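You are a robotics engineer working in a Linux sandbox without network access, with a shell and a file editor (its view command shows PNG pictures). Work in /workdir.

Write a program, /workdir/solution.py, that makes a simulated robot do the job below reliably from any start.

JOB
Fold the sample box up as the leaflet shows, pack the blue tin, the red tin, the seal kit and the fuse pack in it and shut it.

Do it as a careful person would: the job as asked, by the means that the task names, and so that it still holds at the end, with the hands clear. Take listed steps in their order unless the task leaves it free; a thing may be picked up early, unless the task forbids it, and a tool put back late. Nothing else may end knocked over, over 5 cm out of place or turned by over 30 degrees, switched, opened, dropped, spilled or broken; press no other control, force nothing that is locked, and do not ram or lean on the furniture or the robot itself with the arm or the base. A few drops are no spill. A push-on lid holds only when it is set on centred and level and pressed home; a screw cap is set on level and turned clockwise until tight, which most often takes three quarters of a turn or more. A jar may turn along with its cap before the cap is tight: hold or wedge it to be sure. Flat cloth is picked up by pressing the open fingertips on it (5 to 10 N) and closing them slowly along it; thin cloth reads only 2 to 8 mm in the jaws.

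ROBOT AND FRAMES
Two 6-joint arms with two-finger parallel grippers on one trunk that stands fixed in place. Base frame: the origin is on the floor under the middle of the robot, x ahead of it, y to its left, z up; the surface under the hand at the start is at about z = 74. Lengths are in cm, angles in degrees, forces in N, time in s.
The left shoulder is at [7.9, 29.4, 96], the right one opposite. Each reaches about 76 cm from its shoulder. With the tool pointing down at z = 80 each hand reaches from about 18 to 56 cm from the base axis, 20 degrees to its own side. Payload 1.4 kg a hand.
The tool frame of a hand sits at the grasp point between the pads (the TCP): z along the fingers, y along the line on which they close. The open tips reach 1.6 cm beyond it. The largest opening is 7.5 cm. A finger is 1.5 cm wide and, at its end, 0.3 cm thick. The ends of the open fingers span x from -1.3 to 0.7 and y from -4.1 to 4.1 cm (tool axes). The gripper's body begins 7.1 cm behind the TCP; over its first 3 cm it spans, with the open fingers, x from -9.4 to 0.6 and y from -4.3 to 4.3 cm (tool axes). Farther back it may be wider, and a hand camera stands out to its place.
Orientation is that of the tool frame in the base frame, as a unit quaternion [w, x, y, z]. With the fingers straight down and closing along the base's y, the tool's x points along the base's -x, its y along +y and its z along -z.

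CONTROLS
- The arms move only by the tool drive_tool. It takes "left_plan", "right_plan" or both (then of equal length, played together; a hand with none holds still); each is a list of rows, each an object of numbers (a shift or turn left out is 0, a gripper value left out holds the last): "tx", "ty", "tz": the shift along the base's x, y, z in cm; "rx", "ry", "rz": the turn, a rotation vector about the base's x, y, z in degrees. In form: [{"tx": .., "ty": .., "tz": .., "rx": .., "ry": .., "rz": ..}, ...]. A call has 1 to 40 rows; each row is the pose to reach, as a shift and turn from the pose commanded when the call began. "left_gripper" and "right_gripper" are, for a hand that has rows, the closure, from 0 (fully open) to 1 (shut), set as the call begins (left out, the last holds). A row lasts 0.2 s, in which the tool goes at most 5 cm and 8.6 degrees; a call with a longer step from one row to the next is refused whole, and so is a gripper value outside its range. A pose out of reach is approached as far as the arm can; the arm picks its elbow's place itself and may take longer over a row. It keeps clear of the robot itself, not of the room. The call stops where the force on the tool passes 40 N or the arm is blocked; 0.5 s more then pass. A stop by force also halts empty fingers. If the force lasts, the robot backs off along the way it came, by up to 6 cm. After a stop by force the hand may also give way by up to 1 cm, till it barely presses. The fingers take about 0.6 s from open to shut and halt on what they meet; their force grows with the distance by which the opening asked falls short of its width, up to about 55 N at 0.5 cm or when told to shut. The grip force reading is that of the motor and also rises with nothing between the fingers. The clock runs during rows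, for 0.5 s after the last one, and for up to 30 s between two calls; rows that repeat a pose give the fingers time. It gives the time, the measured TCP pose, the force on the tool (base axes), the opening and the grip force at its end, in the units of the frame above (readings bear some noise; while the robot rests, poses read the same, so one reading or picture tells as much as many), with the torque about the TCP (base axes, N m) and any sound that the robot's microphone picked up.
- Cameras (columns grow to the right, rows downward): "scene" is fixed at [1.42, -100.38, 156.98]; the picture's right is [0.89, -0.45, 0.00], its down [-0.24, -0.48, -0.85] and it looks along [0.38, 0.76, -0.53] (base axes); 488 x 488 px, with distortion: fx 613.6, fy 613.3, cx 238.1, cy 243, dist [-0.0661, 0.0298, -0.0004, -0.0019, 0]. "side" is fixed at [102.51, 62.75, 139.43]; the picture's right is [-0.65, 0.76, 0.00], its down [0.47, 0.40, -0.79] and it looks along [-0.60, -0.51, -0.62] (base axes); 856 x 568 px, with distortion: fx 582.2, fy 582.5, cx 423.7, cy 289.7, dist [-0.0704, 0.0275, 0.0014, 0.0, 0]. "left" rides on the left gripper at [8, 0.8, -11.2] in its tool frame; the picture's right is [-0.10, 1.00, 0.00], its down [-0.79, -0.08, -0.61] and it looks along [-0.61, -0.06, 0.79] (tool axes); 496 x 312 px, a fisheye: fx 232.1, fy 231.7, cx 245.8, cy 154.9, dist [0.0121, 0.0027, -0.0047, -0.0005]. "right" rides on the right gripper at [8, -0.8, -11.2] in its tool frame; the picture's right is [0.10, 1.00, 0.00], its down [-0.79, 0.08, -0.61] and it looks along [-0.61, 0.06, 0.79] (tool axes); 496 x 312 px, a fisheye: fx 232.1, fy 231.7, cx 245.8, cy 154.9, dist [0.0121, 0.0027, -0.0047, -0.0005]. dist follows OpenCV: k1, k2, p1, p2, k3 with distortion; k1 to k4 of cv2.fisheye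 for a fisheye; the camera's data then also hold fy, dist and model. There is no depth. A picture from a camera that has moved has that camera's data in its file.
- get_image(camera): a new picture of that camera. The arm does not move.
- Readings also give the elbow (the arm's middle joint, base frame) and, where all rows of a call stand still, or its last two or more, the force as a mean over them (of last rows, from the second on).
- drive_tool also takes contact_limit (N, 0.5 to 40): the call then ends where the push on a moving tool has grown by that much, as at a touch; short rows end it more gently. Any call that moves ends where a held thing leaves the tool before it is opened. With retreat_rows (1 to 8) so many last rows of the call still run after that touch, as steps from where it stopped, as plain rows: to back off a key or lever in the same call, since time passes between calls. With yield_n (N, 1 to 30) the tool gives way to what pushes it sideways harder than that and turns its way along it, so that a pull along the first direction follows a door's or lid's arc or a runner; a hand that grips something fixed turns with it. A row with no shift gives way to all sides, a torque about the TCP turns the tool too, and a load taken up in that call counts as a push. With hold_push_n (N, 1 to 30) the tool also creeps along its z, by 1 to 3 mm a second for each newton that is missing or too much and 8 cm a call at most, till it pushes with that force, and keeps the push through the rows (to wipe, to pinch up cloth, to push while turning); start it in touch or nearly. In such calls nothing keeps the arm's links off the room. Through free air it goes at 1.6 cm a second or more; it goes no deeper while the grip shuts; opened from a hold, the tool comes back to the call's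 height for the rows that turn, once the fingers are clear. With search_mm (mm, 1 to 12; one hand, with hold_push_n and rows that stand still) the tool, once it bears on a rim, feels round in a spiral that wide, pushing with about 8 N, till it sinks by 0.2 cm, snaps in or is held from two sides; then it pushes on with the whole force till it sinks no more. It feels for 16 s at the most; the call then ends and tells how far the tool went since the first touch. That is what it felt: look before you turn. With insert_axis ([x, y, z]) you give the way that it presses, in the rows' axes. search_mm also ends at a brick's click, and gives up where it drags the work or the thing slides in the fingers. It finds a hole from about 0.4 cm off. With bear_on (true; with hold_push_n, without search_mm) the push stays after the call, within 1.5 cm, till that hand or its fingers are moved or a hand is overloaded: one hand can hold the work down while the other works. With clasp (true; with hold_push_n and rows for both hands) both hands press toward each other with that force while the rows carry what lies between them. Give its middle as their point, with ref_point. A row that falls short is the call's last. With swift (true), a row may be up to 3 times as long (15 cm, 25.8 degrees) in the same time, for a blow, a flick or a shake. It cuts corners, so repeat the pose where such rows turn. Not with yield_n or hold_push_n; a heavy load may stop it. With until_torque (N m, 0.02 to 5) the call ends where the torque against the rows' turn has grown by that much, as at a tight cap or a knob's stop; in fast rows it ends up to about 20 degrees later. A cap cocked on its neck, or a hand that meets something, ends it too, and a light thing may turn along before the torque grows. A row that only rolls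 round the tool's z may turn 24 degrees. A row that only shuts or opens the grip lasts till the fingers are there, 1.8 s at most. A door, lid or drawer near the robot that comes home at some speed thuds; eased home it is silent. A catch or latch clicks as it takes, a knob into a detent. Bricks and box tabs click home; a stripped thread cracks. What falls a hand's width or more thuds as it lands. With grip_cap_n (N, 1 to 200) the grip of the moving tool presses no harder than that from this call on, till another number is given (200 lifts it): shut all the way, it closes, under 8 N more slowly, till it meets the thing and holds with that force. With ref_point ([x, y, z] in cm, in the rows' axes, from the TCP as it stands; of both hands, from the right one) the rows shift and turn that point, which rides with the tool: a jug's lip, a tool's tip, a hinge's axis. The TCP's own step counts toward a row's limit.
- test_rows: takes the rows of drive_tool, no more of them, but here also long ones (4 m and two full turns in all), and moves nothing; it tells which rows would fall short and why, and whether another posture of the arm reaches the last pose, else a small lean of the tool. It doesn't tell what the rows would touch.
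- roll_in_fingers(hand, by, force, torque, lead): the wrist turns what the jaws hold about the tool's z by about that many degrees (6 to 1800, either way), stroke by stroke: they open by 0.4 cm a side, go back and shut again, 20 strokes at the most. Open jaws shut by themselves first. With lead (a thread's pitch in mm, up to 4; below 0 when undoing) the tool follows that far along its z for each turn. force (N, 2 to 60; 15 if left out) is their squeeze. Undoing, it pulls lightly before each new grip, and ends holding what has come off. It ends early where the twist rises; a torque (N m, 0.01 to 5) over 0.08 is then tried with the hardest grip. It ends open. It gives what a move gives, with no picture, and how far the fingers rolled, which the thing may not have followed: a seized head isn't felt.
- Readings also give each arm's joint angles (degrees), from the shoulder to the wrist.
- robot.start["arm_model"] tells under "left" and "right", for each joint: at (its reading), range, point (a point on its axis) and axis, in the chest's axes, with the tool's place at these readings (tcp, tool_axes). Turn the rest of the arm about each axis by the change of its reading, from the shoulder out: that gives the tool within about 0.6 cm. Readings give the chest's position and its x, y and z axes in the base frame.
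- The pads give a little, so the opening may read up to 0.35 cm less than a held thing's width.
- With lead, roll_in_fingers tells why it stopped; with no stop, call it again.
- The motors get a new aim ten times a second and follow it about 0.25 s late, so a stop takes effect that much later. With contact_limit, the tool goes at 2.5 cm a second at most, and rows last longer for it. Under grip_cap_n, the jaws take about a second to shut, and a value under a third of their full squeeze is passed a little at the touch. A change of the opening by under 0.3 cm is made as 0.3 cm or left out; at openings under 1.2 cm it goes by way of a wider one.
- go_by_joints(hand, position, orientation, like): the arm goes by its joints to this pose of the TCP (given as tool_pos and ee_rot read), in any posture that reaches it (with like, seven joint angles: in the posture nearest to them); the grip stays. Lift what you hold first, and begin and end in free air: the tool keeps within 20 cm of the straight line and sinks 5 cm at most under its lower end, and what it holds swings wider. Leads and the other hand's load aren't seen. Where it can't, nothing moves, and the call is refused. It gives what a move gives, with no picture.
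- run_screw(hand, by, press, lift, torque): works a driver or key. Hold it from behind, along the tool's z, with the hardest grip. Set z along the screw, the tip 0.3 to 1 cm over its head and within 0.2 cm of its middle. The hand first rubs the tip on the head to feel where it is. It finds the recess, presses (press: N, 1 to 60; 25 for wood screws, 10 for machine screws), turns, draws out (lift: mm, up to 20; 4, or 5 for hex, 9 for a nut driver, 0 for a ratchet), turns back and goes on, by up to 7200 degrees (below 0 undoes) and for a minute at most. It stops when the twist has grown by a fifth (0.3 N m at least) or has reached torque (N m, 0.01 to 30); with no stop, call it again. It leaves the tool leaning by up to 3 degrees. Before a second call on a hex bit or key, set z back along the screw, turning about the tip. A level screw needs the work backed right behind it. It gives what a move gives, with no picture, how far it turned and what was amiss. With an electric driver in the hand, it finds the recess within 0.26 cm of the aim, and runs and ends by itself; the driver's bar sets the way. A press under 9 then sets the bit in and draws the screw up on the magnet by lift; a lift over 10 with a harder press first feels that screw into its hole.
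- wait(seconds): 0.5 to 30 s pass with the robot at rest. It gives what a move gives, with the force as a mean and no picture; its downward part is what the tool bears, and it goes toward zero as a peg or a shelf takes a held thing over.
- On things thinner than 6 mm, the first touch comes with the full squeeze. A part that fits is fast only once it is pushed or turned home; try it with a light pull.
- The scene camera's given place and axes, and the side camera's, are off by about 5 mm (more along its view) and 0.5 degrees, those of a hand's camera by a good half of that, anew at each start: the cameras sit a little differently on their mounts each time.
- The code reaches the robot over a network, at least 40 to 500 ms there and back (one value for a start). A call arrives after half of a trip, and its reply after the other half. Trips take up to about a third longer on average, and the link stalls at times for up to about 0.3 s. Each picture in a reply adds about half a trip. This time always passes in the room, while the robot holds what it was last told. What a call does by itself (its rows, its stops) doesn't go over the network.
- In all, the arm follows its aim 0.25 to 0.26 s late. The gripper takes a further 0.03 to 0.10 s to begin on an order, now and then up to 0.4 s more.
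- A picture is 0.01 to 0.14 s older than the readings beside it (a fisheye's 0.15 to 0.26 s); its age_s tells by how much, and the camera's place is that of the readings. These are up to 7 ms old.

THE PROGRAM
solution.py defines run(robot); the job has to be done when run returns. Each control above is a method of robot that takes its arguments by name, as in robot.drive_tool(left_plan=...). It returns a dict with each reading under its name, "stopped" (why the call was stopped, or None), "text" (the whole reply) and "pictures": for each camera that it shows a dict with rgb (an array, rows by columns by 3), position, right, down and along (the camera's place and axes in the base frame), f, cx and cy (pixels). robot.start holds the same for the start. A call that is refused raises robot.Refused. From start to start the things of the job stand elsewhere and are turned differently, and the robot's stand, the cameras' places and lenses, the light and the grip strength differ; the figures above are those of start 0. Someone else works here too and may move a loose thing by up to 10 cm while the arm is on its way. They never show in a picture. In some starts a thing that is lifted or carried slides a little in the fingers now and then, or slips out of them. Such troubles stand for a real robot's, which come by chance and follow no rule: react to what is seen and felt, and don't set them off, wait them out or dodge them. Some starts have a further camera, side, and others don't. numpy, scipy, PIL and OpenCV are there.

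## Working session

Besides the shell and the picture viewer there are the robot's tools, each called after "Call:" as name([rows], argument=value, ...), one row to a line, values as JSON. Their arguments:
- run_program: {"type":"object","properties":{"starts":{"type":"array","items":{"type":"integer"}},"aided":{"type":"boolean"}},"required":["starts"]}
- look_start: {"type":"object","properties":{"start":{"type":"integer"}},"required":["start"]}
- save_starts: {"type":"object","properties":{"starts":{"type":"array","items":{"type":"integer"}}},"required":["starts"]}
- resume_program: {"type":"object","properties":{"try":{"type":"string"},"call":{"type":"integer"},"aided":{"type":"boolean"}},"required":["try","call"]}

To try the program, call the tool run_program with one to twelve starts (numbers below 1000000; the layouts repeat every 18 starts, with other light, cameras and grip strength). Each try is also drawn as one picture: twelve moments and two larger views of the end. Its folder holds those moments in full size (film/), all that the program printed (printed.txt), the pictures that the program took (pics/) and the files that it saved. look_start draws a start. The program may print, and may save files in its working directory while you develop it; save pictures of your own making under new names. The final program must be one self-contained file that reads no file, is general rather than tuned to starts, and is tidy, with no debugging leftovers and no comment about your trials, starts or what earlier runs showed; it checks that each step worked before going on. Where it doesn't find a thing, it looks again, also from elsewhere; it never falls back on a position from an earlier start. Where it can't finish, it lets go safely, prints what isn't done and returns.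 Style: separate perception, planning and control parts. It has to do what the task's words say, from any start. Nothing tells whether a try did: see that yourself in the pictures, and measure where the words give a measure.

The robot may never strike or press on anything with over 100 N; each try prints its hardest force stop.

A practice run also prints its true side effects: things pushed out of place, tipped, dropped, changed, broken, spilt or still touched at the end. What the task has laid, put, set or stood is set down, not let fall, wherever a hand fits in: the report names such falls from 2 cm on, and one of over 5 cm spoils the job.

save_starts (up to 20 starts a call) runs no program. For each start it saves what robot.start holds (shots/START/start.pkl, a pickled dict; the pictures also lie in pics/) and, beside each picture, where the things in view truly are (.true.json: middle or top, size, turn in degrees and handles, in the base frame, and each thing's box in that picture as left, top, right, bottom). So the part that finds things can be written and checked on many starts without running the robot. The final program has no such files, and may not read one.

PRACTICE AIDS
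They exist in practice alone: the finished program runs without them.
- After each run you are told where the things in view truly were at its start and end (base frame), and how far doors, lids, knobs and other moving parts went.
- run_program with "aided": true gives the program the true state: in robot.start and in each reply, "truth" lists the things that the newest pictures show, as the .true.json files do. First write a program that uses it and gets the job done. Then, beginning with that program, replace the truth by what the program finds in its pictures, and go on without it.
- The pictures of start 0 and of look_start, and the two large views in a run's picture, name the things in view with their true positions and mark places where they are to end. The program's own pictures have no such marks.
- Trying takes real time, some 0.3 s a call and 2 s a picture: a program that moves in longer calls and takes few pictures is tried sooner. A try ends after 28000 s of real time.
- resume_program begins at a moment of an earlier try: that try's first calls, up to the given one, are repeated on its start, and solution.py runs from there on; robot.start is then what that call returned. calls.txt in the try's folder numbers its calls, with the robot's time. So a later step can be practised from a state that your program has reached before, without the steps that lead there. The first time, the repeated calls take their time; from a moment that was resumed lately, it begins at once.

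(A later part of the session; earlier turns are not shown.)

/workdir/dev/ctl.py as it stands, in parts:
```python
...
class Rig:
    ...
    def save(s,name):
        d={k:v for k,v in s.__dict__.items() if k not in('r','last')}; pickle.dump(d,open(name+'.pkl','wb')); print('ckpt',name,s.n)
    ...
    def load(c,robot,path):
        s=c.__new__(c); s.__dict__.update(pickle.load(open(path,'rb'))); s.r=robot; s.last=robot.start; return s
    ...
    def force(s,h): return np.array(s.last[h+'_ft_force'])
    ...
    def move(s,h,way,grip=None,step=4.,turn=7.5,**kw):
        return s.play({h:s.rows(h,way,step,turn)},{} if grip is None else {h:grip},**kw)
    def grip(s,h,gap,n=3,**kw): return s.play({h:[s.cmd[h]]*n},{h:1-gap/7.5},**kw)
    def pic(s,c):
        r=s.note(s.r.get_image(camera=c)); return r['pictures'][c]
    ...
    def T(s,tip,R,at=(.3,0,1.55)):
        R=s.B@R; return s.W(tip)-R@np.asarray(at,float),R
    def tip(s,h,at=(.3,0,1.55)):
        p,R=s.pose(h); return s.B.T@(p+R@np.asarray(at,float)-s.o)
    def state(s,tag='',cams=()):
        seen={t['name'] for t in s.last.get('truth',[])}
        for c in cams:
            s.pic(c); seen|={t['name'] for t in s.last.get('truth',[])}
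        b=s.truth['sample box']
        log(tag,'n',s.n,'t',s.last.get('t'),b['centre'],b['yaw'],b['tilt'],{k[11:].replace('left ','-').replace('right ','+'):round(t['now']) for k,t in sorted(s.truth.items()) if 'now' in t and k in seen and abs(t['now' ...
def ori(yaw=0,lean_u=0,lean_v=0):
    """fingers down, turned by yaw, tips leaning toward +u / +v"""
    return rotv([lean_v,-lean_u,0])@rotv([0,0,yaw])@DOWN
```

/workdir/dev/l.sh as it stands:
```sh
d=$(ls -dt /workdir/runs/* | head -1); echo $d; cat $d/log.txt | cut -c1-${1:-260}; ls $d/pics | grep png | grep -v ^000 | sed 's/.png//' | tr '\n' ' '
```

Call:
run_program(starts=[6], aided=true)

```text
start 6: the program ran to its end; ended at 65 s after 36 calls; force stops 0; side effects: sample box is still touched; picture: runs/008_start6/film.png
truly, at the start (base frame, cm): sample box middle [39.1, -6.4, 74.1], turned 10.0 degrees; blue tin middle [49.8, -34.0, 74.9], turned -15.0 degrees; sample box inside top [39.0, -6.2, 74.3], turned 10.0 degrees; red tin middle [41.3, -41.3, 74.9], turned -170.0 degrees; seal kit middle [56.4, 25.5, 74.9], turned 14.0 degrees; fuse pack middle [43.1, 35.6, 74.9], turned 116.0 degrees; sample box inner wall middle [41.9, -23.3, 74.1], turned to 0.0 degrees (shut 90.0, open 0.0); sample box back wall middle [37.1, 5.1, 74.1], turned to -0.0 degrees (shut 90.0, open 0.0); sample box lid middle [35.3, 16.0, 74.1], turned to 0.0 degrees (shut 90.0, open 0.0); sample box wall top middle [41.4, -20.6, 74.1], turned to -0.0 degrees (shut 90.0, open 0.0); sample box left lid wing middle [24.3, 14.5, 74.1], turned to 0.0 degrees (shut 90.0, open 0.0); sample box front wall middle [41.0, -17.9, 74.1], turned to -0.0 degrees (shut 90.0, open 0.0); sample box left back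 ear middle [25.2, 3.0, 74.1], turned to 0.0 degrees (shut 90.0, open 0.0); sample box left front ear middle [29.1, -20.0, 74.1], turned to -0.0 degrees (shut 90.0, open 0.0); sample box right lid wing middle [46.2, 18.2, 74.1], turned to 0.0 degrees (shut 90.0, open 0.0); sample box lid flap middle [33.5, 26.5, 74.1], turned to 0.0 degrees (shut 90.0, open 0.0)
truly, at the end (base frame, cm): sample box middle [40.0, -7.0, 74.1], turned 11.0 degrees; blue tin middle [49.8, -34.0, 74.9], turned -15.0 degrees; sample box inside top [39.9, -6.8, 74.3], turned 11.0 degrees; red tin middle [41.3, -41.3, 74.9], turned -170.0 degrees; seal kit middle [56.4, 25.5, 74.9], turned 14.0 degrees; fuse pack middle [43.1, 35.6, 74.9], turned 116.0 degrees; sample box right side middle [51.9, -4.7, 74.2], turned to 0.0 degrees (shut 90.0, open 0.0); sample box left side middle [28.1, -9.2, 74.2], turned to 0.2 degrees (shut 90.0, open 0.0); sample box right back ear middle [49.7, 6.7, 74.2], turned to 0.0 degrees (shut 90.0, open 0.0); sample box back wall middle [37.8, 4.5, 74.1], turned to 0.0 degrees (shut 90.0, open 0.0); sample box left front ear middle [30.3, -20.8, 74.2], turned to 0.0 degrees (shut 90.0, open 0.0); sample box front wall middle [42.1, -18.4, 74.2], turned to 0.0 degrees (shut 90.0, open 0.0); sample box right front ear middle [54.0, -16.2, 74.2], turned to 0.0 degrees (shut 90.0, open 0.0); sample box left back ear middle [25.9, 2.2, 74.2], turned to 0.0 degrees (shut 90.0, open 0.0); sample box wall top middle [42.7, -21.1, 74.2], turned to -0.0 degrees (shut 90.0, open 0.0); sample box inner wall middle [43.2, -23.8, 74.2], turned to -0.0 degrees (shut 90.0, open 0.0)
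truly, parts that move: sample box inner wall turns from 90 (shut) to 0 (open) degrees: 0 at the start, 0 to 0 on the way, -0 at the end; sample box back wall turns from 90 (shut) to 0 (open) degrees: -0 at the start, -0 to -0 on the way, 0 at the end; sample box lid turns from 90 (shut) to 0 (open) degrees: 0 at the start, 0 to 0 on the way, 0 at the end; sample box wall top turns from 90 (shut) to 0 (open) degrees: -0 at the start, -0 to -0 on the way, -0 at the end; sample box left lid wing turns from 90 (shut) to 0 (open) degrees: 0 at the start, 0 to 0 on the way, 0 at the end; sample box front wall turns from 90 (shut) to 0 (open) degrees: -0 at the start, -0 to -0 on the way, 0 at the end; sample box left back ear turns from 90 (shut) to 0 (open) degrees: 0 at the start, 0 to 0 on the way, 0 at the end; sample box left front ear turns from 90 (shut) to 0 (open) degrees: -0 at the start, -0 to -0 on the way, 0 at the end
ckpt cal 19
```

```bash
sh /workdir/dev/l.sh
```

```text
/workdir/runs/008_start6
calib right [ 0.36  0.89 -2.29  2.57  2.53 -0.29  0.29  0.16 -0.46 -0.01  0.09 -0.16] 21.7
calib left [ 0.76 -1.26  0.61 -1.13  2.2   0.66  0.19  0.03 -0.36 -0.06  0.24 -0.04] 9.0
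[6.2  0.83 0.27] [ 1.4 -0.8  9. ]
[-14.99  -1.95   0.33] [-2.4 -2.5  8.6]
down n 24 t 48.8 [39.1, -6.5, 74.1] 10.0 0 {}
-11 -0.2 [-14.69  -2.23   0.19] [-8.1 -1.  11.2] n 25 t 52.4 [39.1, -6.5, 74.1] 10.0 0 {}
-11 0 [-14.68  -2.22   0.2 ] [-8.2  0.   9.6] n 26 t 53.4 [39.1, -6.5, 74.1] 10.0 0 {}
-11 0.2 [-14.67  -2.22   0.22] [-8.1 -0.3  6.6] n 27 t 54.5 [39.1, -6.5, 74.1] 10.0 0 {}
-11 0.5 [-14.68  -2.21   0.24] [-5.6  1.1  4.8] n 29 t 56.1 [39.1, -6.5, 74.1] 10.0 0 {}
-11 1 [-13.8   -2.79   0.34] [-2.5  0.  -1.1] n 30 t 57.3 [39.7, -6.8, 74.1] 10.0 0 {}
-11 1.6 [-12.15  -2.29   1.22] [-2.2 -0.5 -0.4] n 31 t 58.6 [40.0, -6.9, 74.1] 11.0 0 {}
-11 2.4 [-11.29  -1.95   2.17] [ 0.2 -0.1 -1.4] n 32 t 59.8 [40.0, -6.9, 74.1] 11.0 0 {}
-11 3.2 [-11.25  -1.93   2.93] [-0.1  0.2 -2.5] n 33 t 61.1 [40.0, -7.0, 74.1] 11.0 0 {}
-10.8 3.8 [-11.1   -1.93   3.61] [-3.8 -2.9  0.1] n 34 t 62.3 [40.0, -7.0, 74.1] 11.0 0 {}
-9.6 4.0 [-9.73 -1.95  4.04] [-2.6 -1.2  0.2] n 35 t 64.0 [40.0, -7.0, 74.1] 11.0 0 {}
90 n 36 t 64.0 [40.0, -7.0, 74.1] 11.0 0 {}
003_right 006_right 008_right 011_right 015_left 017_left 020_left 022_left 031_side 036_right 045_scene 
```

```bash
cd /workdir; cat > solution.py <<'E'
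import sys; sys.path.insert(0,'/workdir/dev')
from ctl import *
def run(robot):
    g=Rig.load(robot,'/workdir/runs/008_start6/cal.pkl'); h='right'; v=0
    gap=6.8; R=ori(90,2.5,0); at=lambda gp:(.6,-gp/2,1.6); ao=lambda gp:(.6,gp/2,1.6)
    def st(t): g.state(f'{t} in {g.tip(h,at(g.gap(h)))} out {g.tip(h,ao(g.gap(h)))} F {g.force(h)} gap {g.gap(h)} {g.last[h+"_finger_force"]}')
    g.move(h,[g.T([-8.6,v,12],R,at(gap)),g.T([-8.6,v,2],R,at(gap))],grip=1-gap/7.5); st('above')
    g.move(h,[g.T([-8.6,v,-.4],R,at(gap))],step=.7); g.pic('side'); st('down')
    g.grip(h,0,n=6,grip_cap_n=8); st('squeeze'); g.pic(h)
    for phi in (0,3,6,10,15,20,26,32):
        t=np.radians(phi); d=1.05; L=d*np.cos(t)+np.sqrt(4.93**2-(d*np.sin(t))**2)
        g.move(h,[g.T([-8.6,v,-.4],ori(90,-phi,0),at(L))],step=.4,turn=2); st(phi)
    g.pic('side'); g.pic(h)
    g.grip(h,7.5); st('open')
E
```

```text
(no output)
```

Call:
resume_program(try="008_start6", call=19, aided=true)

```text
start 6: the program ran to its end; ended at 67 s after 16 calls; force stops 0; side effects: sample box is still touched; sample box left side is still touched; picture: runs/009_start6/film.png
truly, at the start (base frame, cm): sample box middle [39.1, -6.4, 74.1], turned 10.0 degrees; blue tin middle [49.8, -34.0, 74.9], turned -15.0 degrees; sample box inside top [39.0, -6.2, 74.3], turned 10.0 degrees; red tin middle [41.3, -41.3, 74.9], turned -170.0 degrees; seal kit middle [56.4, 25.5, 74.9], turned 14.0 degrees; fuse pack middle [43.1, 35.6, 74.9], turned 116.0 degrees; sample box inner wall middle [41.9, -23.3, 74.1], turned to 0.0 degrees (shut 90.0, open 0.0); sample box back wall middle [37.1, 5.1, 74.1], turned to -0.0 degrees (shut 90.0, open 0.0); sample box lid middle [35.3, 16.0, 74.1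], turned to 0.0 degrees (shut 90.0, open 0.0); sample box wall top middle [41.4, -20.6, 74.1], turned to -0.0 degrees (shut 90.0, open 0.0); sample box left lid wing middle [24.3, 14.5, 74.1], turned to 0.0 degrees (shut 90.0, open 0.0); sample box front wall middle [41.0, -17.9, 74.1], turned to -0.0 degrees (shut 90.0, open 0.0); sample box left back ear middle [25.2, 3.0, 74.1], turned to 0.0 degrees (shut 90.0, open 0.0); sample box left front ear middle [29.1, -20.0, 74.1], turned to -0.0 degrees (shut 90.0, open 0.0); sample box right lid wing middle [46.2, 18.2, 74.1], turned to 0.0 degrees (shut 90.0, open 0.0); sample box lid flap middle [33.5, 26.5, 74.1], turned to 0.0 degrees (shut 90.0, open 0.0)
truly, at the end (base frame, cm): sample box middle [40.0, -6.0, 74.1], turned 10.0 degrees; blue tin middle [49.8, -34.0, 74.9], turned -15.0 degrees; sample box inside top [40.0, -5.9, 74.3], turned 10.0 degrees; red tin middle [41.3, -41.3, 74.9], turned -170.0 degrees; seal kit middle [56.4, 25.5, 74.9], turned 14.0 degrees; fuse pack middle [43.1, 35.6, 74.9], turned 116.0 degrees; sample box left side middle [28.1, -8.2, 74.2], turned to 0.0 degrees (shut 90.0, open 0.0); sample box left back ear middle [26.0, 3.1, 74.2], turned to 0.0 degrees (shut 90.0, open 0.0); sample box left front ear middle [30.3, -19.8, 74.2], turned to 0.2 degrees (shut 90.0, open 0.0); sample box back wall middle [37.9, 5.4, 74.1], turned to 0.0 degrees (shut 90.0, open 0.0); sample box front wall middle [42.2, -17.5, 74.2], turned to 0.0 degrees (shut 90.0, open 0.0); sample box wall top middle [42.7, -20.2, 74.2], turned to -0.0 degrees (shut 90.0, open 0.0); sample box inner wall middle [43.2, -22.9, 74.2], turned to -0.0 degrees (shut 90.0, open 0.0); sample box left lid wing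 middle [24.9, 14.6, 74.2], turned to 0.0 degrees (shut 90.0, open 0.0); sample box lid flap middle [34.0, 26.8, 74.2], turned to 0.0 degrees (shut 90.0, open 0.0); sample box right side middle [52.0, -3.8, 74.2], turned to -0.0 degrees (shut 90.0, open 0.0)
truly, parts that move: sample box inner wall turns from 90 (shut) to 0 (open) degrees: 0 at the start, 0 to 0 on the way, -0 at the end; sample box back wall turns from 90 (shut) to 0 (open) degrees: -0 at the start, -0 to -0 on the way, 0 at the end; sample box lid turns from 90 (shut) to 0 (open) degrees: 0 at the start, 0 to 0 on the way, 0 at the end; sample box wall top turns from 90 (shut) to 0 (open) degrees: -0 at the start, -0 to -0 on the way, -0 at the end; sample box left lid wing turns from 90 (shut) to 0 (open) degrees: 0 at the start, 0 to 0 on the way, 0 at the end; sample box front wall turns from 90 (shut) to 0 (open) degrees: -0 at the start, -0 to -0 on the way, 0 at the end; sample box left back ear turns from 90 (shut) to 0 (open) degrees: 0 at the start, 0 to 0 on the way, 0 at the end; sample box left front ear turns from 90 (shut) to 0 (open) degrees: -0 at the start, -0 to 0.2 on the way, 0.2 at the end
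```

```bash
sh /workdir/dev/l.sh
```

```text
/workdir/runs/009_start6
above in [-8.49  0.02  2.27] out [-15.28   0.04   1.95] F [-0.3  0.5  2.3] gap 6.8 0.1 n 20 t 41.2 [39.1, -6.4, 74.1] 10.0 0 {}
down in [-8.53  0.06  0.39] out [-15.3    0.09   0.08] F [-1.5 -2.1  6.2] gap 6.78 0.0 n 22 t 42.9 [39.1, -6.4, 74.1] 10.0 0 {}
squeeze in [-10.     0.07   0.37] out [-13.78   0.08   0.19] F [-2.1 -0.4  5.5] gap 3.78 5.9 n 23 t 50.3 [39.8, -6.1, 74.1] 10.0 0 {'-side': 1}
0 in [-11.28   0.23   0.3 ] out [-11.32   0.23   0.3 ] F [-3.1 -2.   5.1] gap 0.04 1.3 n 25 t 54.0 [39.9, -6.0, 74.1] 10.0 0 {}
3 in [-11.33   0.18   0.28] out [-11.35   0.18   0.28] F [-3.5 -4.   4.4] gap 0.02 0.2 n 26 t 55.4 [39.9, -6.0, 74.1] 10.0 0 {}
6 in [-11.36   0.13   0.31] out [-11.38   0.13   0.31] F [-2.1 -0.8  1.7] gap 0.02 0.0 n 27 t 56.6 [39.9, -6.0, 74.1] 10.0 0 {}
10 in [-11.4    0.06   0.3 ] out [-11.42   0.06   0.3 ] F [-3.3 -3.6  2.1] gap 0.02 0.0 n 28 t 57.9 [39.9, -6.0, 74.2] 10.0 0 {}
15 in [-11.39   0.06   0.48] out [-11.41   0.06   0.48] F [-3.2 -1.8  1.3] gap 0.02 0.0 n 29 t 59.3 [39.9, -6.0, 74.2] 10.0 0 {}
20 in [-11.36   0.04   0.68] out [-11.38   0.04   0.69] F [-3.7 -1.6  0.8] gap 0.02 0.1 n 30 t 60.8 [39.9, -6.0, 74.2] 10.0 0 {}
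26 in [-11.18   0.08   0.96] out [-11.2    0.08   0.97] F [-4.3 -2.3  1.2] gap 0.02 0.0 n 31 t 62.2 [39.9, -6.0, 74.2] 10.0 0 {}
32 in [-10.98   0.07   1.16] out [-10.99   0.07   1.17] F [-3.  -2.2 -0.1] gap 0.02 0.0 n 32 t 63.7 [39.9, -6.0, 74.2] 10.0 0 {}
open in [-9.01 -0.36  0.04] out [-15.19  -0.21   4.25] F [-2.5 -1.1  1.8] gap 7.48 0.1 n 35 t 66.6 [40.0, -6.0, 74.1] 10.0 0 {}
029_side 032_right 043_side 044_right 
```

```bash
cd /workdir; python3 - <<'E'
from PIL import Image
a=Image.open('runs/009_start6/pics/032_right.png').crop((150,60,350,200)).resize((700,490),Image.LANCZOS)
b=Image.open('runs/008_start6/pics/036_right.png').crop((110,60,310,200)).resize((700,490),Image.LANCZOS)
M=Image.new('RGB',(1400,490)); M.paste(a,(0,0)); M.paste(b,(700,0)); M.save('view/a.png')
E
cat > solution.py <<'E'
import sys; sys.path.insert(0,'/workdir/dev')
from ctl import *
def run(robot):
    g=Rig.load(robot,'/workdir/runs/008_start6/cal.pkl'); h='right'; v=0
    gap=6.8; R=ori(90,2,0); at=lambda gp:(.6,-gp/2,1.6); ao=lambda gp:(.6,gp/2,1.6)
    def st(t): g.state(f'{t} in {g.tip(h,at(g.gap(h)))} out {g.tip(h,ao(g.gap(h)))} F {g.force(h)} gap {g.gap(h)} {g.last[h+"_finger_force"]}')
    g.move(h,[g.T([-8.3,v,12],R,at(gap)),g.T([-8.3,v,2],R,at(gap))],grip=1-gap/7.5); st('above')
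    z=-2.2
    g.move(h,[g.T([-8.3,v,z],R,at(gap))],step=.7); g.pic('side'); st('down')
    for gp in (6.4,6.0,5.6):
        g.grip(h,gp,n=2); st('squeeze')
    g.pic(h)
    for phi in (0,3,6,10,15,20,26,32):
        t=np.radians(phi); L=g.gap(h)
        g.move(h,[g.T([-8.7,v,z],ori(90,-phi,0),at(L))],step=.4,turn=2); st(phi)
    g.pic('side'); g.pic(h)
    g.grip(h,7.5); st('open')
E
```

```text
(no output)
```

Call:
resume_program(try="008_start6", call=19, aided=true)

```text
start 6: the program ran to its end; ended at 62 s after 18 calls; force stops 0; side effects: sample box is still touched; picture: runs/010_start6/film.png
truly, at the start (base frame, cm): sample box middle [39.1, -6.4, 74.1], turned 10.0 degrees; blue tin middle [49.8, -34.0, 74.9], turned -15.0 degrees; sample box inside top [39.0, -6.2, 74.3], turned 10.0 degrees; red tin middle [41.3, -41.3, 74.9], turned -170.0 degrees; seal kit middle [56.4, 25.5, 74.9], turned 14.0 degrees; fuse pack middle [43.1, 35.6, 74.9], turned 116.0 degrees; sample box inner wall middle [41.9, -23.3, 74.1], turned to 0.0 degrees (shut 90.0, open 0.0); sample box back wall middle [37.1, 5.1, 74.1], turned to -0.0 degrees (shut 90.0, open 0.0); sample box lid middle [35.3, 16.0, 74.1], turned to 0.0 degrees (shut 90.0, open 0.0); sample box wall top middle [41.4, -20.6, 74.1], turned to -0.0 degrees (shut 90.0, open 0.0); sample box left lid wing middle [24.3, 14.5, 74.1], turned to 0.0 degrees (shut 90.0, open 0.0); sample box front wall middle [41.0, -17.9, 74.1], turned to -0.0 degrees (shut 90.0, open 0.0); sample box left back ear middle [25.2, 3.0, 74.1], turned to 0.0 degrees (shut 90.0, open 0.0); sample box left front ear middle [29.1, -20.0, 74.1], turned to -0.0 degrees (shut 90.0, open 0.0); sample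 box right lid wing middle [46.2, 18.2, 74.1], turned to 0.0 degrees (shut 90.0, open 0.0); sample box lid flap middle [33.5, 26.5, 74.1], turned to 0.0 degrees (shut 90.0, open 0.0)
truly, at the end (base frame, cm): sample box middle [39.3, -6.3, 74.1], turned 10.0 degrees; blue tin middle [49.8, -34.0, 74.9], turned -15.0 degrees; sample box inside top [39.3, -6.2, 74.3], turned 10.0 degrees; red tin middle [41.3, -41.3, 74.9], turned -170.0 degrees; seal kit middle [56.4, 25.5, 74.9], turned 14.0 degrees; fuse pack middle [43.1, 35.6, 74.9], turned 116.0 degrees; sample box left side middle [27.4, -8.4, 74.2], turned to 0.0 degrees (shut 90.0, open 0.0); sample box left back ear middle [25.4, 3.1, 74.2], turned to 0.0 degrees (shut 90.0, open 0.0); sample box left front ear middle [29.3, -19.9, 74.2], turned to -0.0 degrees (shut 90.0, open 0.0); sample box back wall middle [37.3, 5.1, 74.2], turned to 0.0 degrees (shut 90.0, open 0.0); sample box front wall middle [41.2, -17.8, 74.2], turned to 0.0 degrees (shut 90.0, open 0.0); sample box wall top middle [41.7, -20.5, 74.2], turned to -0.0 degrees (shut 90.0, open 0.0); sample box inner wall middle [42.2, -23.2, 74.2], turned to -0.0 degrees (shut 90.0, open 0.0); sample box left lid wing middle [24.5, 14.5, 74.2], turned to 0.0 degrees (shut 90.0, open 0.0); sample box right side middle [51.2, -4.3, 74.2], turned to -0.0 degrees (shut 90.0, open 0.0); sample box lid flap middle [33.7, 26.6, 74.2], turned to 0.0 degrees (shut 90.0, open 0.0)
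truly, parts that move: sample box inner wall turns from 90 (shut) to 0 (open) degrees: 0 at the start, 0 to 0 on the way, -0 at the end; sample box back wall turns from 90 (shut) to 0 (open) degrees: -0 at the start, -0 to -0 on the way, 0 at the end; sample box lid turns from 90 (shut) to 0 (open) degrees: 0 at the start, 0 to 0 on the way, 0 at the end; sample box wall top turns from 90 (shut) to 0 (open) degrees: -0 at the start, -0 to -0 on the way, -0 at the end; sample box left lid wing turns from 90 (shut) to 0 (open) degrees: 0 at the start, 0 to 0 on the way, 0 at the end; sample box front wall turns from 90 (shut) to 0 (open) degrees: -0 at the start, -0 to -0 on the way, 0 at the end; sample box left back ear turns from 90 (shut) to 0 (open) degrees: 0 at the start, 0 to 0 on the way, 0 at the end; sample box left front ear turns from 90 (shut) to 0 (open) degrees: -0 at the start, -0 to -0 on the way, -0 at the end
```

```bash
sh /workdir/dev/l.sh
```

```text
/workdir/runs/010_start6
above in [-8.24  0.05  2.28] out [-15.03   0.09   2.02] F [0.  0.3 2.3] gap 6.8 0.1 n 20 t 41.2 [39.1, -6.4, 74.1] 10.0 0 {}
down in [-8.18 -0.01  0.23] out [-14.93   0.05  -0.11] F [-4.9 -4.  18.6] gap 6.76 0.0 n 22 t 43.3 [39.1, -6.4, 74.1] 10.0 0 {}
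squeeze in [-8.2  -0.    0.23] out [-14.62   0.04  -0.09] F [-4.6 -1.9 17.5] gap 6.43 3.0 n 23 t 45.1 [39.0, -6.4, 74.1] 9.0 0 {}
squeeze in [-8.33 -0.01  0.23] out [-14.58   0.04  -0.06] F [-3.5 -1.2 17.2] gap 6.26 14.1 n 24 t 46.5 [39.0, -6.4, 74.1] 9.0 0 {}
squeeze in [-8.7   0.03  0.22] out [-14.36   0.07  -0.09] F [-3.8 -0.8 17.9] gap 5.67 6.6 n 25 t 48.0 [39.3, -6.3, 74.1] 10.0 0 {}
0 in [-8.67  0.    0.21] out [-14.34   0.04   0.08] F [-7.  -3.5 17.5] gap 5.67 6.3 n 27 t 49.7 [39.3, -6.3, 74.1] 10.0 0 {'-side': 2}
3 in [-8.64 -0.02  0.2 ] out [-14.31   0.02   0.38] F [-7.7 -2.3 15.6] gap 5.67 5.3 n 28 t 50.9 [39.3, -6.3, 74.1] 10.0 0 {'-side': 6}
6 in [-8.64 -0.01  0.17] out [-14.27   0.02   0.62] F [-4.8 -1.3 14.7] gap 5.65 4.6 n 29 t 52.2 [39.3, -6.3, 74.1] 10.0 0 {'-side': 9}
10 in [-8.6  -0.07  0.15] out [-14.05   0.01   1.02] F [-2.3  2.2 14.7] gap 5.52 0.1 n 30 t 53.6 [39.3, -6.3, 74.1] 10.0 0 {}
15 in [-8.64 -0.09  0.08] out [-13.99  -0.02   1.47] F [-4.4 -2.9 12.9] gap 5.52 0.1 n 31 t 55.1 [39.3, -6.3, 74.1] 10.0 0 {}
20 in [-8.63 -0.12  0.03] out [-13.85  -0.05   1.87] F [-3.  -1.3 10.1] gap 5.54 0.1 n 32 t 56.5 [39.3, -6.3, 74.1] 10.0 0 {}
26 in [-8.75 -0.18 -0.02] out [-13.73  -0.11   2.42] F [-1.6 -2.9  8.2] gap 5.54 0.0 n 33 t 58.1 [39.3, -6.3, 74.1] 10.0 0 {}
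32 in [-8.78 -0.27 -0.07] out [-13.47  -0.2    2.88] F [-2.6 -1.8  9.1] gap 5.54 0.0 n 34 t 59.5 [39.3, -6.3, 74.1] 10.0 0 {}
open in [-8.66 -0.23 -0.14] out [-14.85  -0.02   4.  ] F [ 0.   0.3 10.2] gap 7.46 0.1 n 37 t 62.2 [39.3, -6.3, 74.1] 10.0 0 {}
029_side 034_right 045_side 046_right 
```

View /workdir/view/a.png

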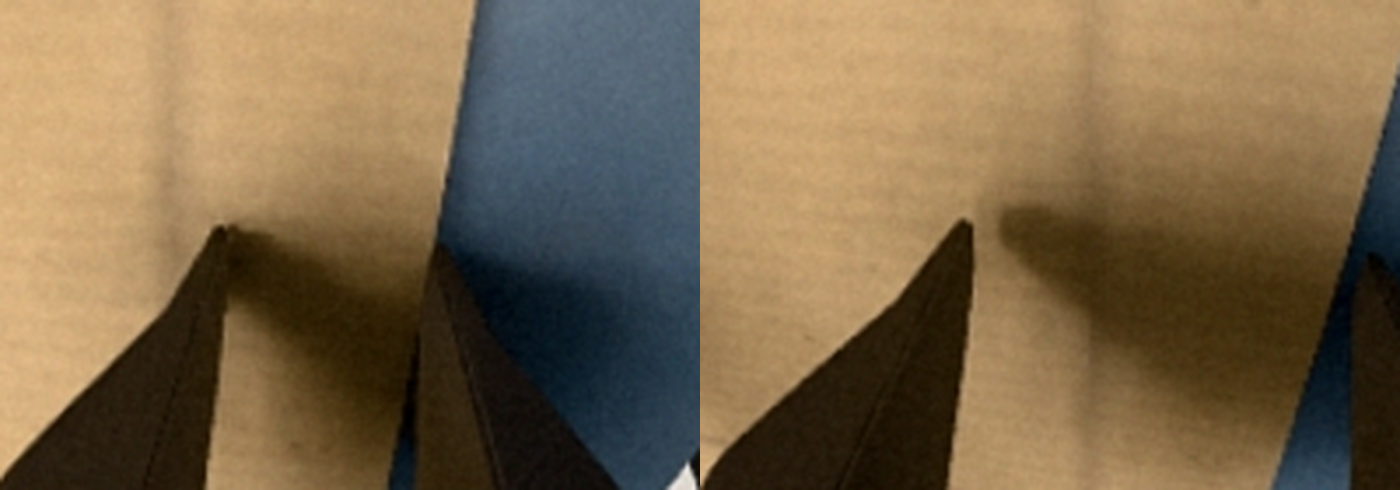

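```bash
cd /workdir; ls; ls runs | tail -20; cat solution.py; cat dev/ctl.py
```

```text
dev
pics
runs
shots
solution.py
start0
view
002_start0
003_start0
003_start15
003_start6
004_start15
005_start8
006_start8
007_start8
008_start6
009_start6
010_start6
import sys; sys.path.insert(0,'/workdir/dev')
from ctl import *
def run(robot):
    g=Rig.load(robot,'/workdir/runs/008_start6/cal.pkl'); h='right'; v=0
    gap=6.8; R=ori(90,2,0); at=lambda gp:(.6,-gp/2,1.6); ao=lambda gp:(.6,gp/2,1.6)
    def st(t): g.state(f'{t} in {g.tip(h,at(g.gap(h)))} out {g.tip(h,ao(g.gap(h)))} F {g.force(h)} gap {g.gap(h)} {g.last[h+"_finger_force"]}')
    g.move(h,[g.T([-8.3,v,12],R,at(gap)),g.T([-8.3,v,2],R,at(gap))],grip=1-gap/7.5); st('above')
    z=-2.2
    g.move(h,[g.T([-8.3,v,z],R,at(gap))],step=.7); g.pic('side'); st('down')
    for gp in (6.4,6.0,5.6):
        g.grip(h,gp,n=2); st('squeeze')
    g.pic(h)
    for phi in (0,3,6,10,15,20,26,32):
        t=np.radians(phi); L=g.gap(h)
        g.move(h,[g.T([-8.7,v,z],ori(90,-phi,0),at(L))],step=.4,turn=2); st(phi)
    g.pic('side'); g.pic(h)
    g.grip(h,7.5); st('open')
import numpy as np, pickle, os, cv2
from kin import *
from model import *
from cam import *
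from scipy.optimize import least_squares
np.set_printoptions(precision=2,suppress=True,linewidth=200)
LOG=open('log.txt','a')
def log(*a): print(*a,file=LOG,flush=True)
COMP=np.array([0,.08,0,.85,.4,0])
def gtorque(ch,q):
    p,R,P,Ax=ch.fk(q,True)
    com=[(P[0],0),((P[1]+P[2])/2,1.47),((P[2]+P[3])/2,.98),((P[3]+P[4])/2,.47),(P[5],.4),(p+R@[-4.4,0,-9.5],.7)]
    return np.array([sum(np.cross((c-P[j])/100,[0,0,-9.81*m])@Ax[j] for c,m in com[j:]) for j in range(6)])
FING=[((.5,4.1,1.12),(0,1,.2)),((.5,4.185,.72),(0,1,.2)),((.5,4.295,.12),(0,1,.2)),((.5,4.4,-.48),(0,1,.2)),((.5,4.53,-1.),(0,1,.25)),
      ((.5,3.94,1.58),(0,0,1)),((.05,3.8,1.43),(0,-1,.25)),((-.67,3.8,1.19),(0,-1,.2)),((-1.17,3.8,.69),(0,-1,.15))]
def fit_mount(c,p,R):
    P=np.array([np.array(a)*[1,s,1] for s in(1,-1) for a,n in FING])@R.T+p; N=np.array([np.array(n)*[1,s,1] for s in(1,-1) for a,n in FING])@R.T
    val=cv2.GaussianBlur(np.clip(c['rgb'].max(2),50,130).astype(np.float32),(0,0),.6)
    m=project(c,P); n=project(c,P+.05*N)-m; n/=np.linalg.norm(n,axis=1)[:,None]
    J=np.stack([(project(c,P-R[:,k]*.01)-m)/.01 for k in range(3)],-1)
    G=np.mgrid[-.9:.91:.06,-.9:.91:.06,-.9:.91:.06].reshape(3,-1).T; xy=m+np.einsum('pik,gk->gpi',J,G)
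    sc=np.nan_to_num(sample(val,xy+1.2*n)-sample(val,xy-1.2*n)); wt=np.ones(len(P)); wt[[5,14]]=3
    d=G[(sc@wt).argmax()]
    for _ in range(3):
        m=project(c,P-R@d); s=np.arange(-3,3.1,.25); V=sample(val,m[:,None]+n[:,None]*s[None,:,None]); g=np.clip(np.diff(V,axis=1),0,None)**2
        off=(g*(s[1:]-.125)).sum(1)/(g.sum(1)+1e-6); A=np.einsum('pi,pik->pk',n,J); d=d+np.linalg.lstsq(A*wt[:,None],off*wt,rcond=None)[0]
    return d,off.std()
class Rig:
    def __init__(s,robot):
        s.r=robot; s.last=robot.start; s.n=0; s.truth={}
        s.ch={h:Chain(robot.start,h) for h in ('left','right')}
        s.cmd={h:s.read(h) for h in s.ch}; s.off={h:np.zeros(6) for h in s.ch}; s.mount={h:np.zeros(6) for h in s.ch}
        s.note(robot.start); s.n=0; s.dxy=np.zeros(3)
    def save(s,name):
        d={k:v for k,v in s.__dict__.items() if k not in('r','last')}; pickle.dump(d,open(name+'.pkl','wb')); print('ckpt',name,s.n)
    @classmethod
    def load(c,robot,path):
        s=c.__new__(c); s.__dict__.update(pickle.load(open(path,'rb'))); s.r=robot; s.last=robot.start; return s
    def note(s,r):
        s.n+=1
        if 'left_tool_pos' in r: s.last=r
        for t in r.get('truth',[]): s.truth[t['name']]=t
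        return r
    def read(s,h): return np.array(s.last[h+'_tool_pos'],float),R_of(s.last[h+'_ee_rot'])
    def q(s,h): return np.array(s.last[h+'_joint angles'])[s.ch[h].idx]
    def force(s,h): return np.array(s.last[h+'_ft_force'])
    def gap(s,h): return s.last[h+'_finger_gap']
    def err(s,h,q): return s.ch[h].jac(q)[2]@(s.off[h]+COMP*gtorque(s.ch[h],q))
    def pose(s,h):
        p,R=s.read(h); d=s.err(h,s.q(h)); return p+d[:3],rotv(d[3:])@R
    def aim(s,h):
        p,R=s.cmd[h]; d=s.err(h,s.ch[h].ik(p,R,s.q(h))[0]); return p+d[:3],rotv(d[3:])@R
    def rows(s,h,way,step=4.,turn=7.5):
        p,R=s.cmd[h]; out=[]; q=s.q(h); ch=s.ch[h]
        for p1,R1 in way:
            pt,Rt=np.array(p1,float),R1; p1=pt
            for _ in range(2):
                q,e=ch.ik(p1,R1,q); d=s.err(h,q); p1,R1=pt-d[:3],rotv(-d[3:])@Rt
            if e>.1 or ch.margin(q)<2: log('REACH',h,pt,round(e,2),q)
            w=rvec(R1@R.T); n=max(1,int(np.ceil(max(np.linalg.norm(p1-p)/step,np.linalg.norm(w)/turn))))
            out+=[(p+(p1-p)*i/n,rotv(w*i/n)@R) for i in range(1,n+1)]; p,R=p1,R1
        return out
    def play(s,plans,grips={},**kw):
        n=max(len(v) for v in plans.values()); plans={h:v+[v[-1]]*(n-len(v)) for h,v in plans.items()}
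        for i in range(0,n,40):
            a=dict(kw)
            for h,v in plans.items():
                p,R=s.cmd[h]
                a[h+'_plan']=[dict(zip(('tx','ty','tz','rx','ry','rz'),map(float,np.r_[p1-p,rvec(R1@R.T)]))) for p1,R1 in v[i:i+40]]
                if h in grips: a[h+'_gripper']=float(grips[h])
            r=s.note(s.r.drive_tool(**a))
            extra=[l for l in r['text'].split('\n') if not l.startswith(('t:','left_','right_','chest','left joints','right joints'))]
            if extra: log('  TEXT',r['t'],[l.replace('hand out of reach, approached as far as the arm can','SHORT')[:170] for l in extra])
            short=any('out of reach' in l for l in extra)
            for h,v in plans.items(): s.cmd[h]=s.read(h) if r['stopped'] or h+' hand out of reach' in r['text'] else v[i:i+40][-1]
            if r['stopped'] or short: break
        return r
    def move(s,h,way,grip=None,step=4.,turn=7.5,**kw):
        return s.play({h:s.rows(h,way,step,turn)},{} if grip is None else {h:grip},**kw)
    def grip(s,h,gap,n=3,**kw): return s.play({h:[s.cmd[h]]*n},{h:1-gap/7.5},**kw)
    def pic(s,c):
        r=s.note(s.r.get_image(camera=c)); return r['pictures'][c]
    def park(s,h):
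        p,R=s.aim(h); sg=1 if h=='left' else -1
        s.move(h,[(np.array([p[0],p[1],max(p[2],88)]),R),(np.array([30.,sg*38,95.]),DOWN)])
    def calibrate(s):
        b=s.truth['sample box']; c=np.array(b['centre']); yaw=b['yaw']
        for h,o,sg in (('right','left',-1),('left','right',1)):
            s.park(o)
            D=[]
            for dx,dy,z,rz,rx,ry in ((-1,6*sg+6,90,-10*sg,0,0),(0,4*sg+6,88,-80*sg,-15*sg,0),(2,5*sg+6,86,10*sg,-20*sg,0),(4,sg*2+6,90,-30*sg,0,-15)):
                R=rotv([rx,ry,0])@rotv([0,0,rz])@DOWN; p=np.array([c[0]+dx,c[1]+dy,z])
                while s.ch[h].margin(s.ch[h].ik(p,R)[0])<6: p+=[-.7,.5*sg,-.1]
                s.move(h,[(p,R),(p,R)]); pic=s.pic(h); d,H,rms,good,_,_=fit_flat(pic,c,yaw); p,R=s.read(h); mt,e=fit_mount(pic,p,R)
                q=s.q(h); D.append(dict(d=d,H=H,p=p,R=R,J=s.ch[h].jac(q)[2],g=gtorque(s.ch[h],q),c=np.array(pic['position']),mt=mt))
                
            mt=np.median([x['mt'] for x in D],0)
            def f(z):
                out=[]
                for x in D:
                    d=x['J']@(z[:6]+COMP*x['g']); pc=x['p']+d[:3]+rotv(d[3:])@(x['c']-x['p']+x['R']@z[6:9])
                    e=np.r_[pc-x['c'],d[3:]+x['R']@z[9:12]]-x['d']
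                    C=np.linalg.inv(x['H'])*.5+np.diag([.07]*3+[.12]*3)**2; out.append(np.linalg.solve(np.linalg.cholesky(C),e))
                return np.r_[np.concatenate(out),z[:6]/[.6,1,1,2,2,1.5],(z[6:9]-mt)/.07,z[9:12]/.3]
            r=least_squares(f,np.zeros(12)); s.off[h]=r.x[:6]; s.mount[h]=r.x[6:]; log('calib',h,r.x,round(r.cost,1))
        s.park(h)
    # box frame
    def setbox(s):
        b=s.truth['sample box']; s.o=np.array([b['centre'][0],b['centre'][1],74.]); s.B=rotv([0,0,b['yaw']])
    def W(s,p): return s.o+s.B@np.asarray(p,float)
    def T(s,tip,R,at=(.3,0,1.55)):
        R=s.B@R; return s.W(tip)-R@np.asarray(at,float),R
    def tip(s,h,at=(.3,0,1.55)):
        p,R=s.pose(h); return s.B.T@(p+R@np.asarray(at,float)-s.o)
    def state(s,tag='',cams=()):
        seen={t['name'] for t in s.last.get('truth',[])}
        for c in cams:
            s.pic(c); seen|={t['name'] for t in s.last.get('truth',[])}
        b=s.truth['sample box']
        log(tag,'n',s.n,'t',s.last.get('t'),b['centre'],b['yaw'],b['tilt'],{k[11:].replace('left ','-').replace('right ','+'):round(t['now']) for k,t in sorted(s.truth.items()) if 'now' in t and k in seen and abs(t['now'])>.5})
def ori(yaw=0,lean_u=0,lean_v=0):
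    """fingers down, turned by yaw, tips leaning toward +u / +v"""
    return rotv([lean_v,-lean_u,0])@rotv([0,0,yaw])@DOWN
```

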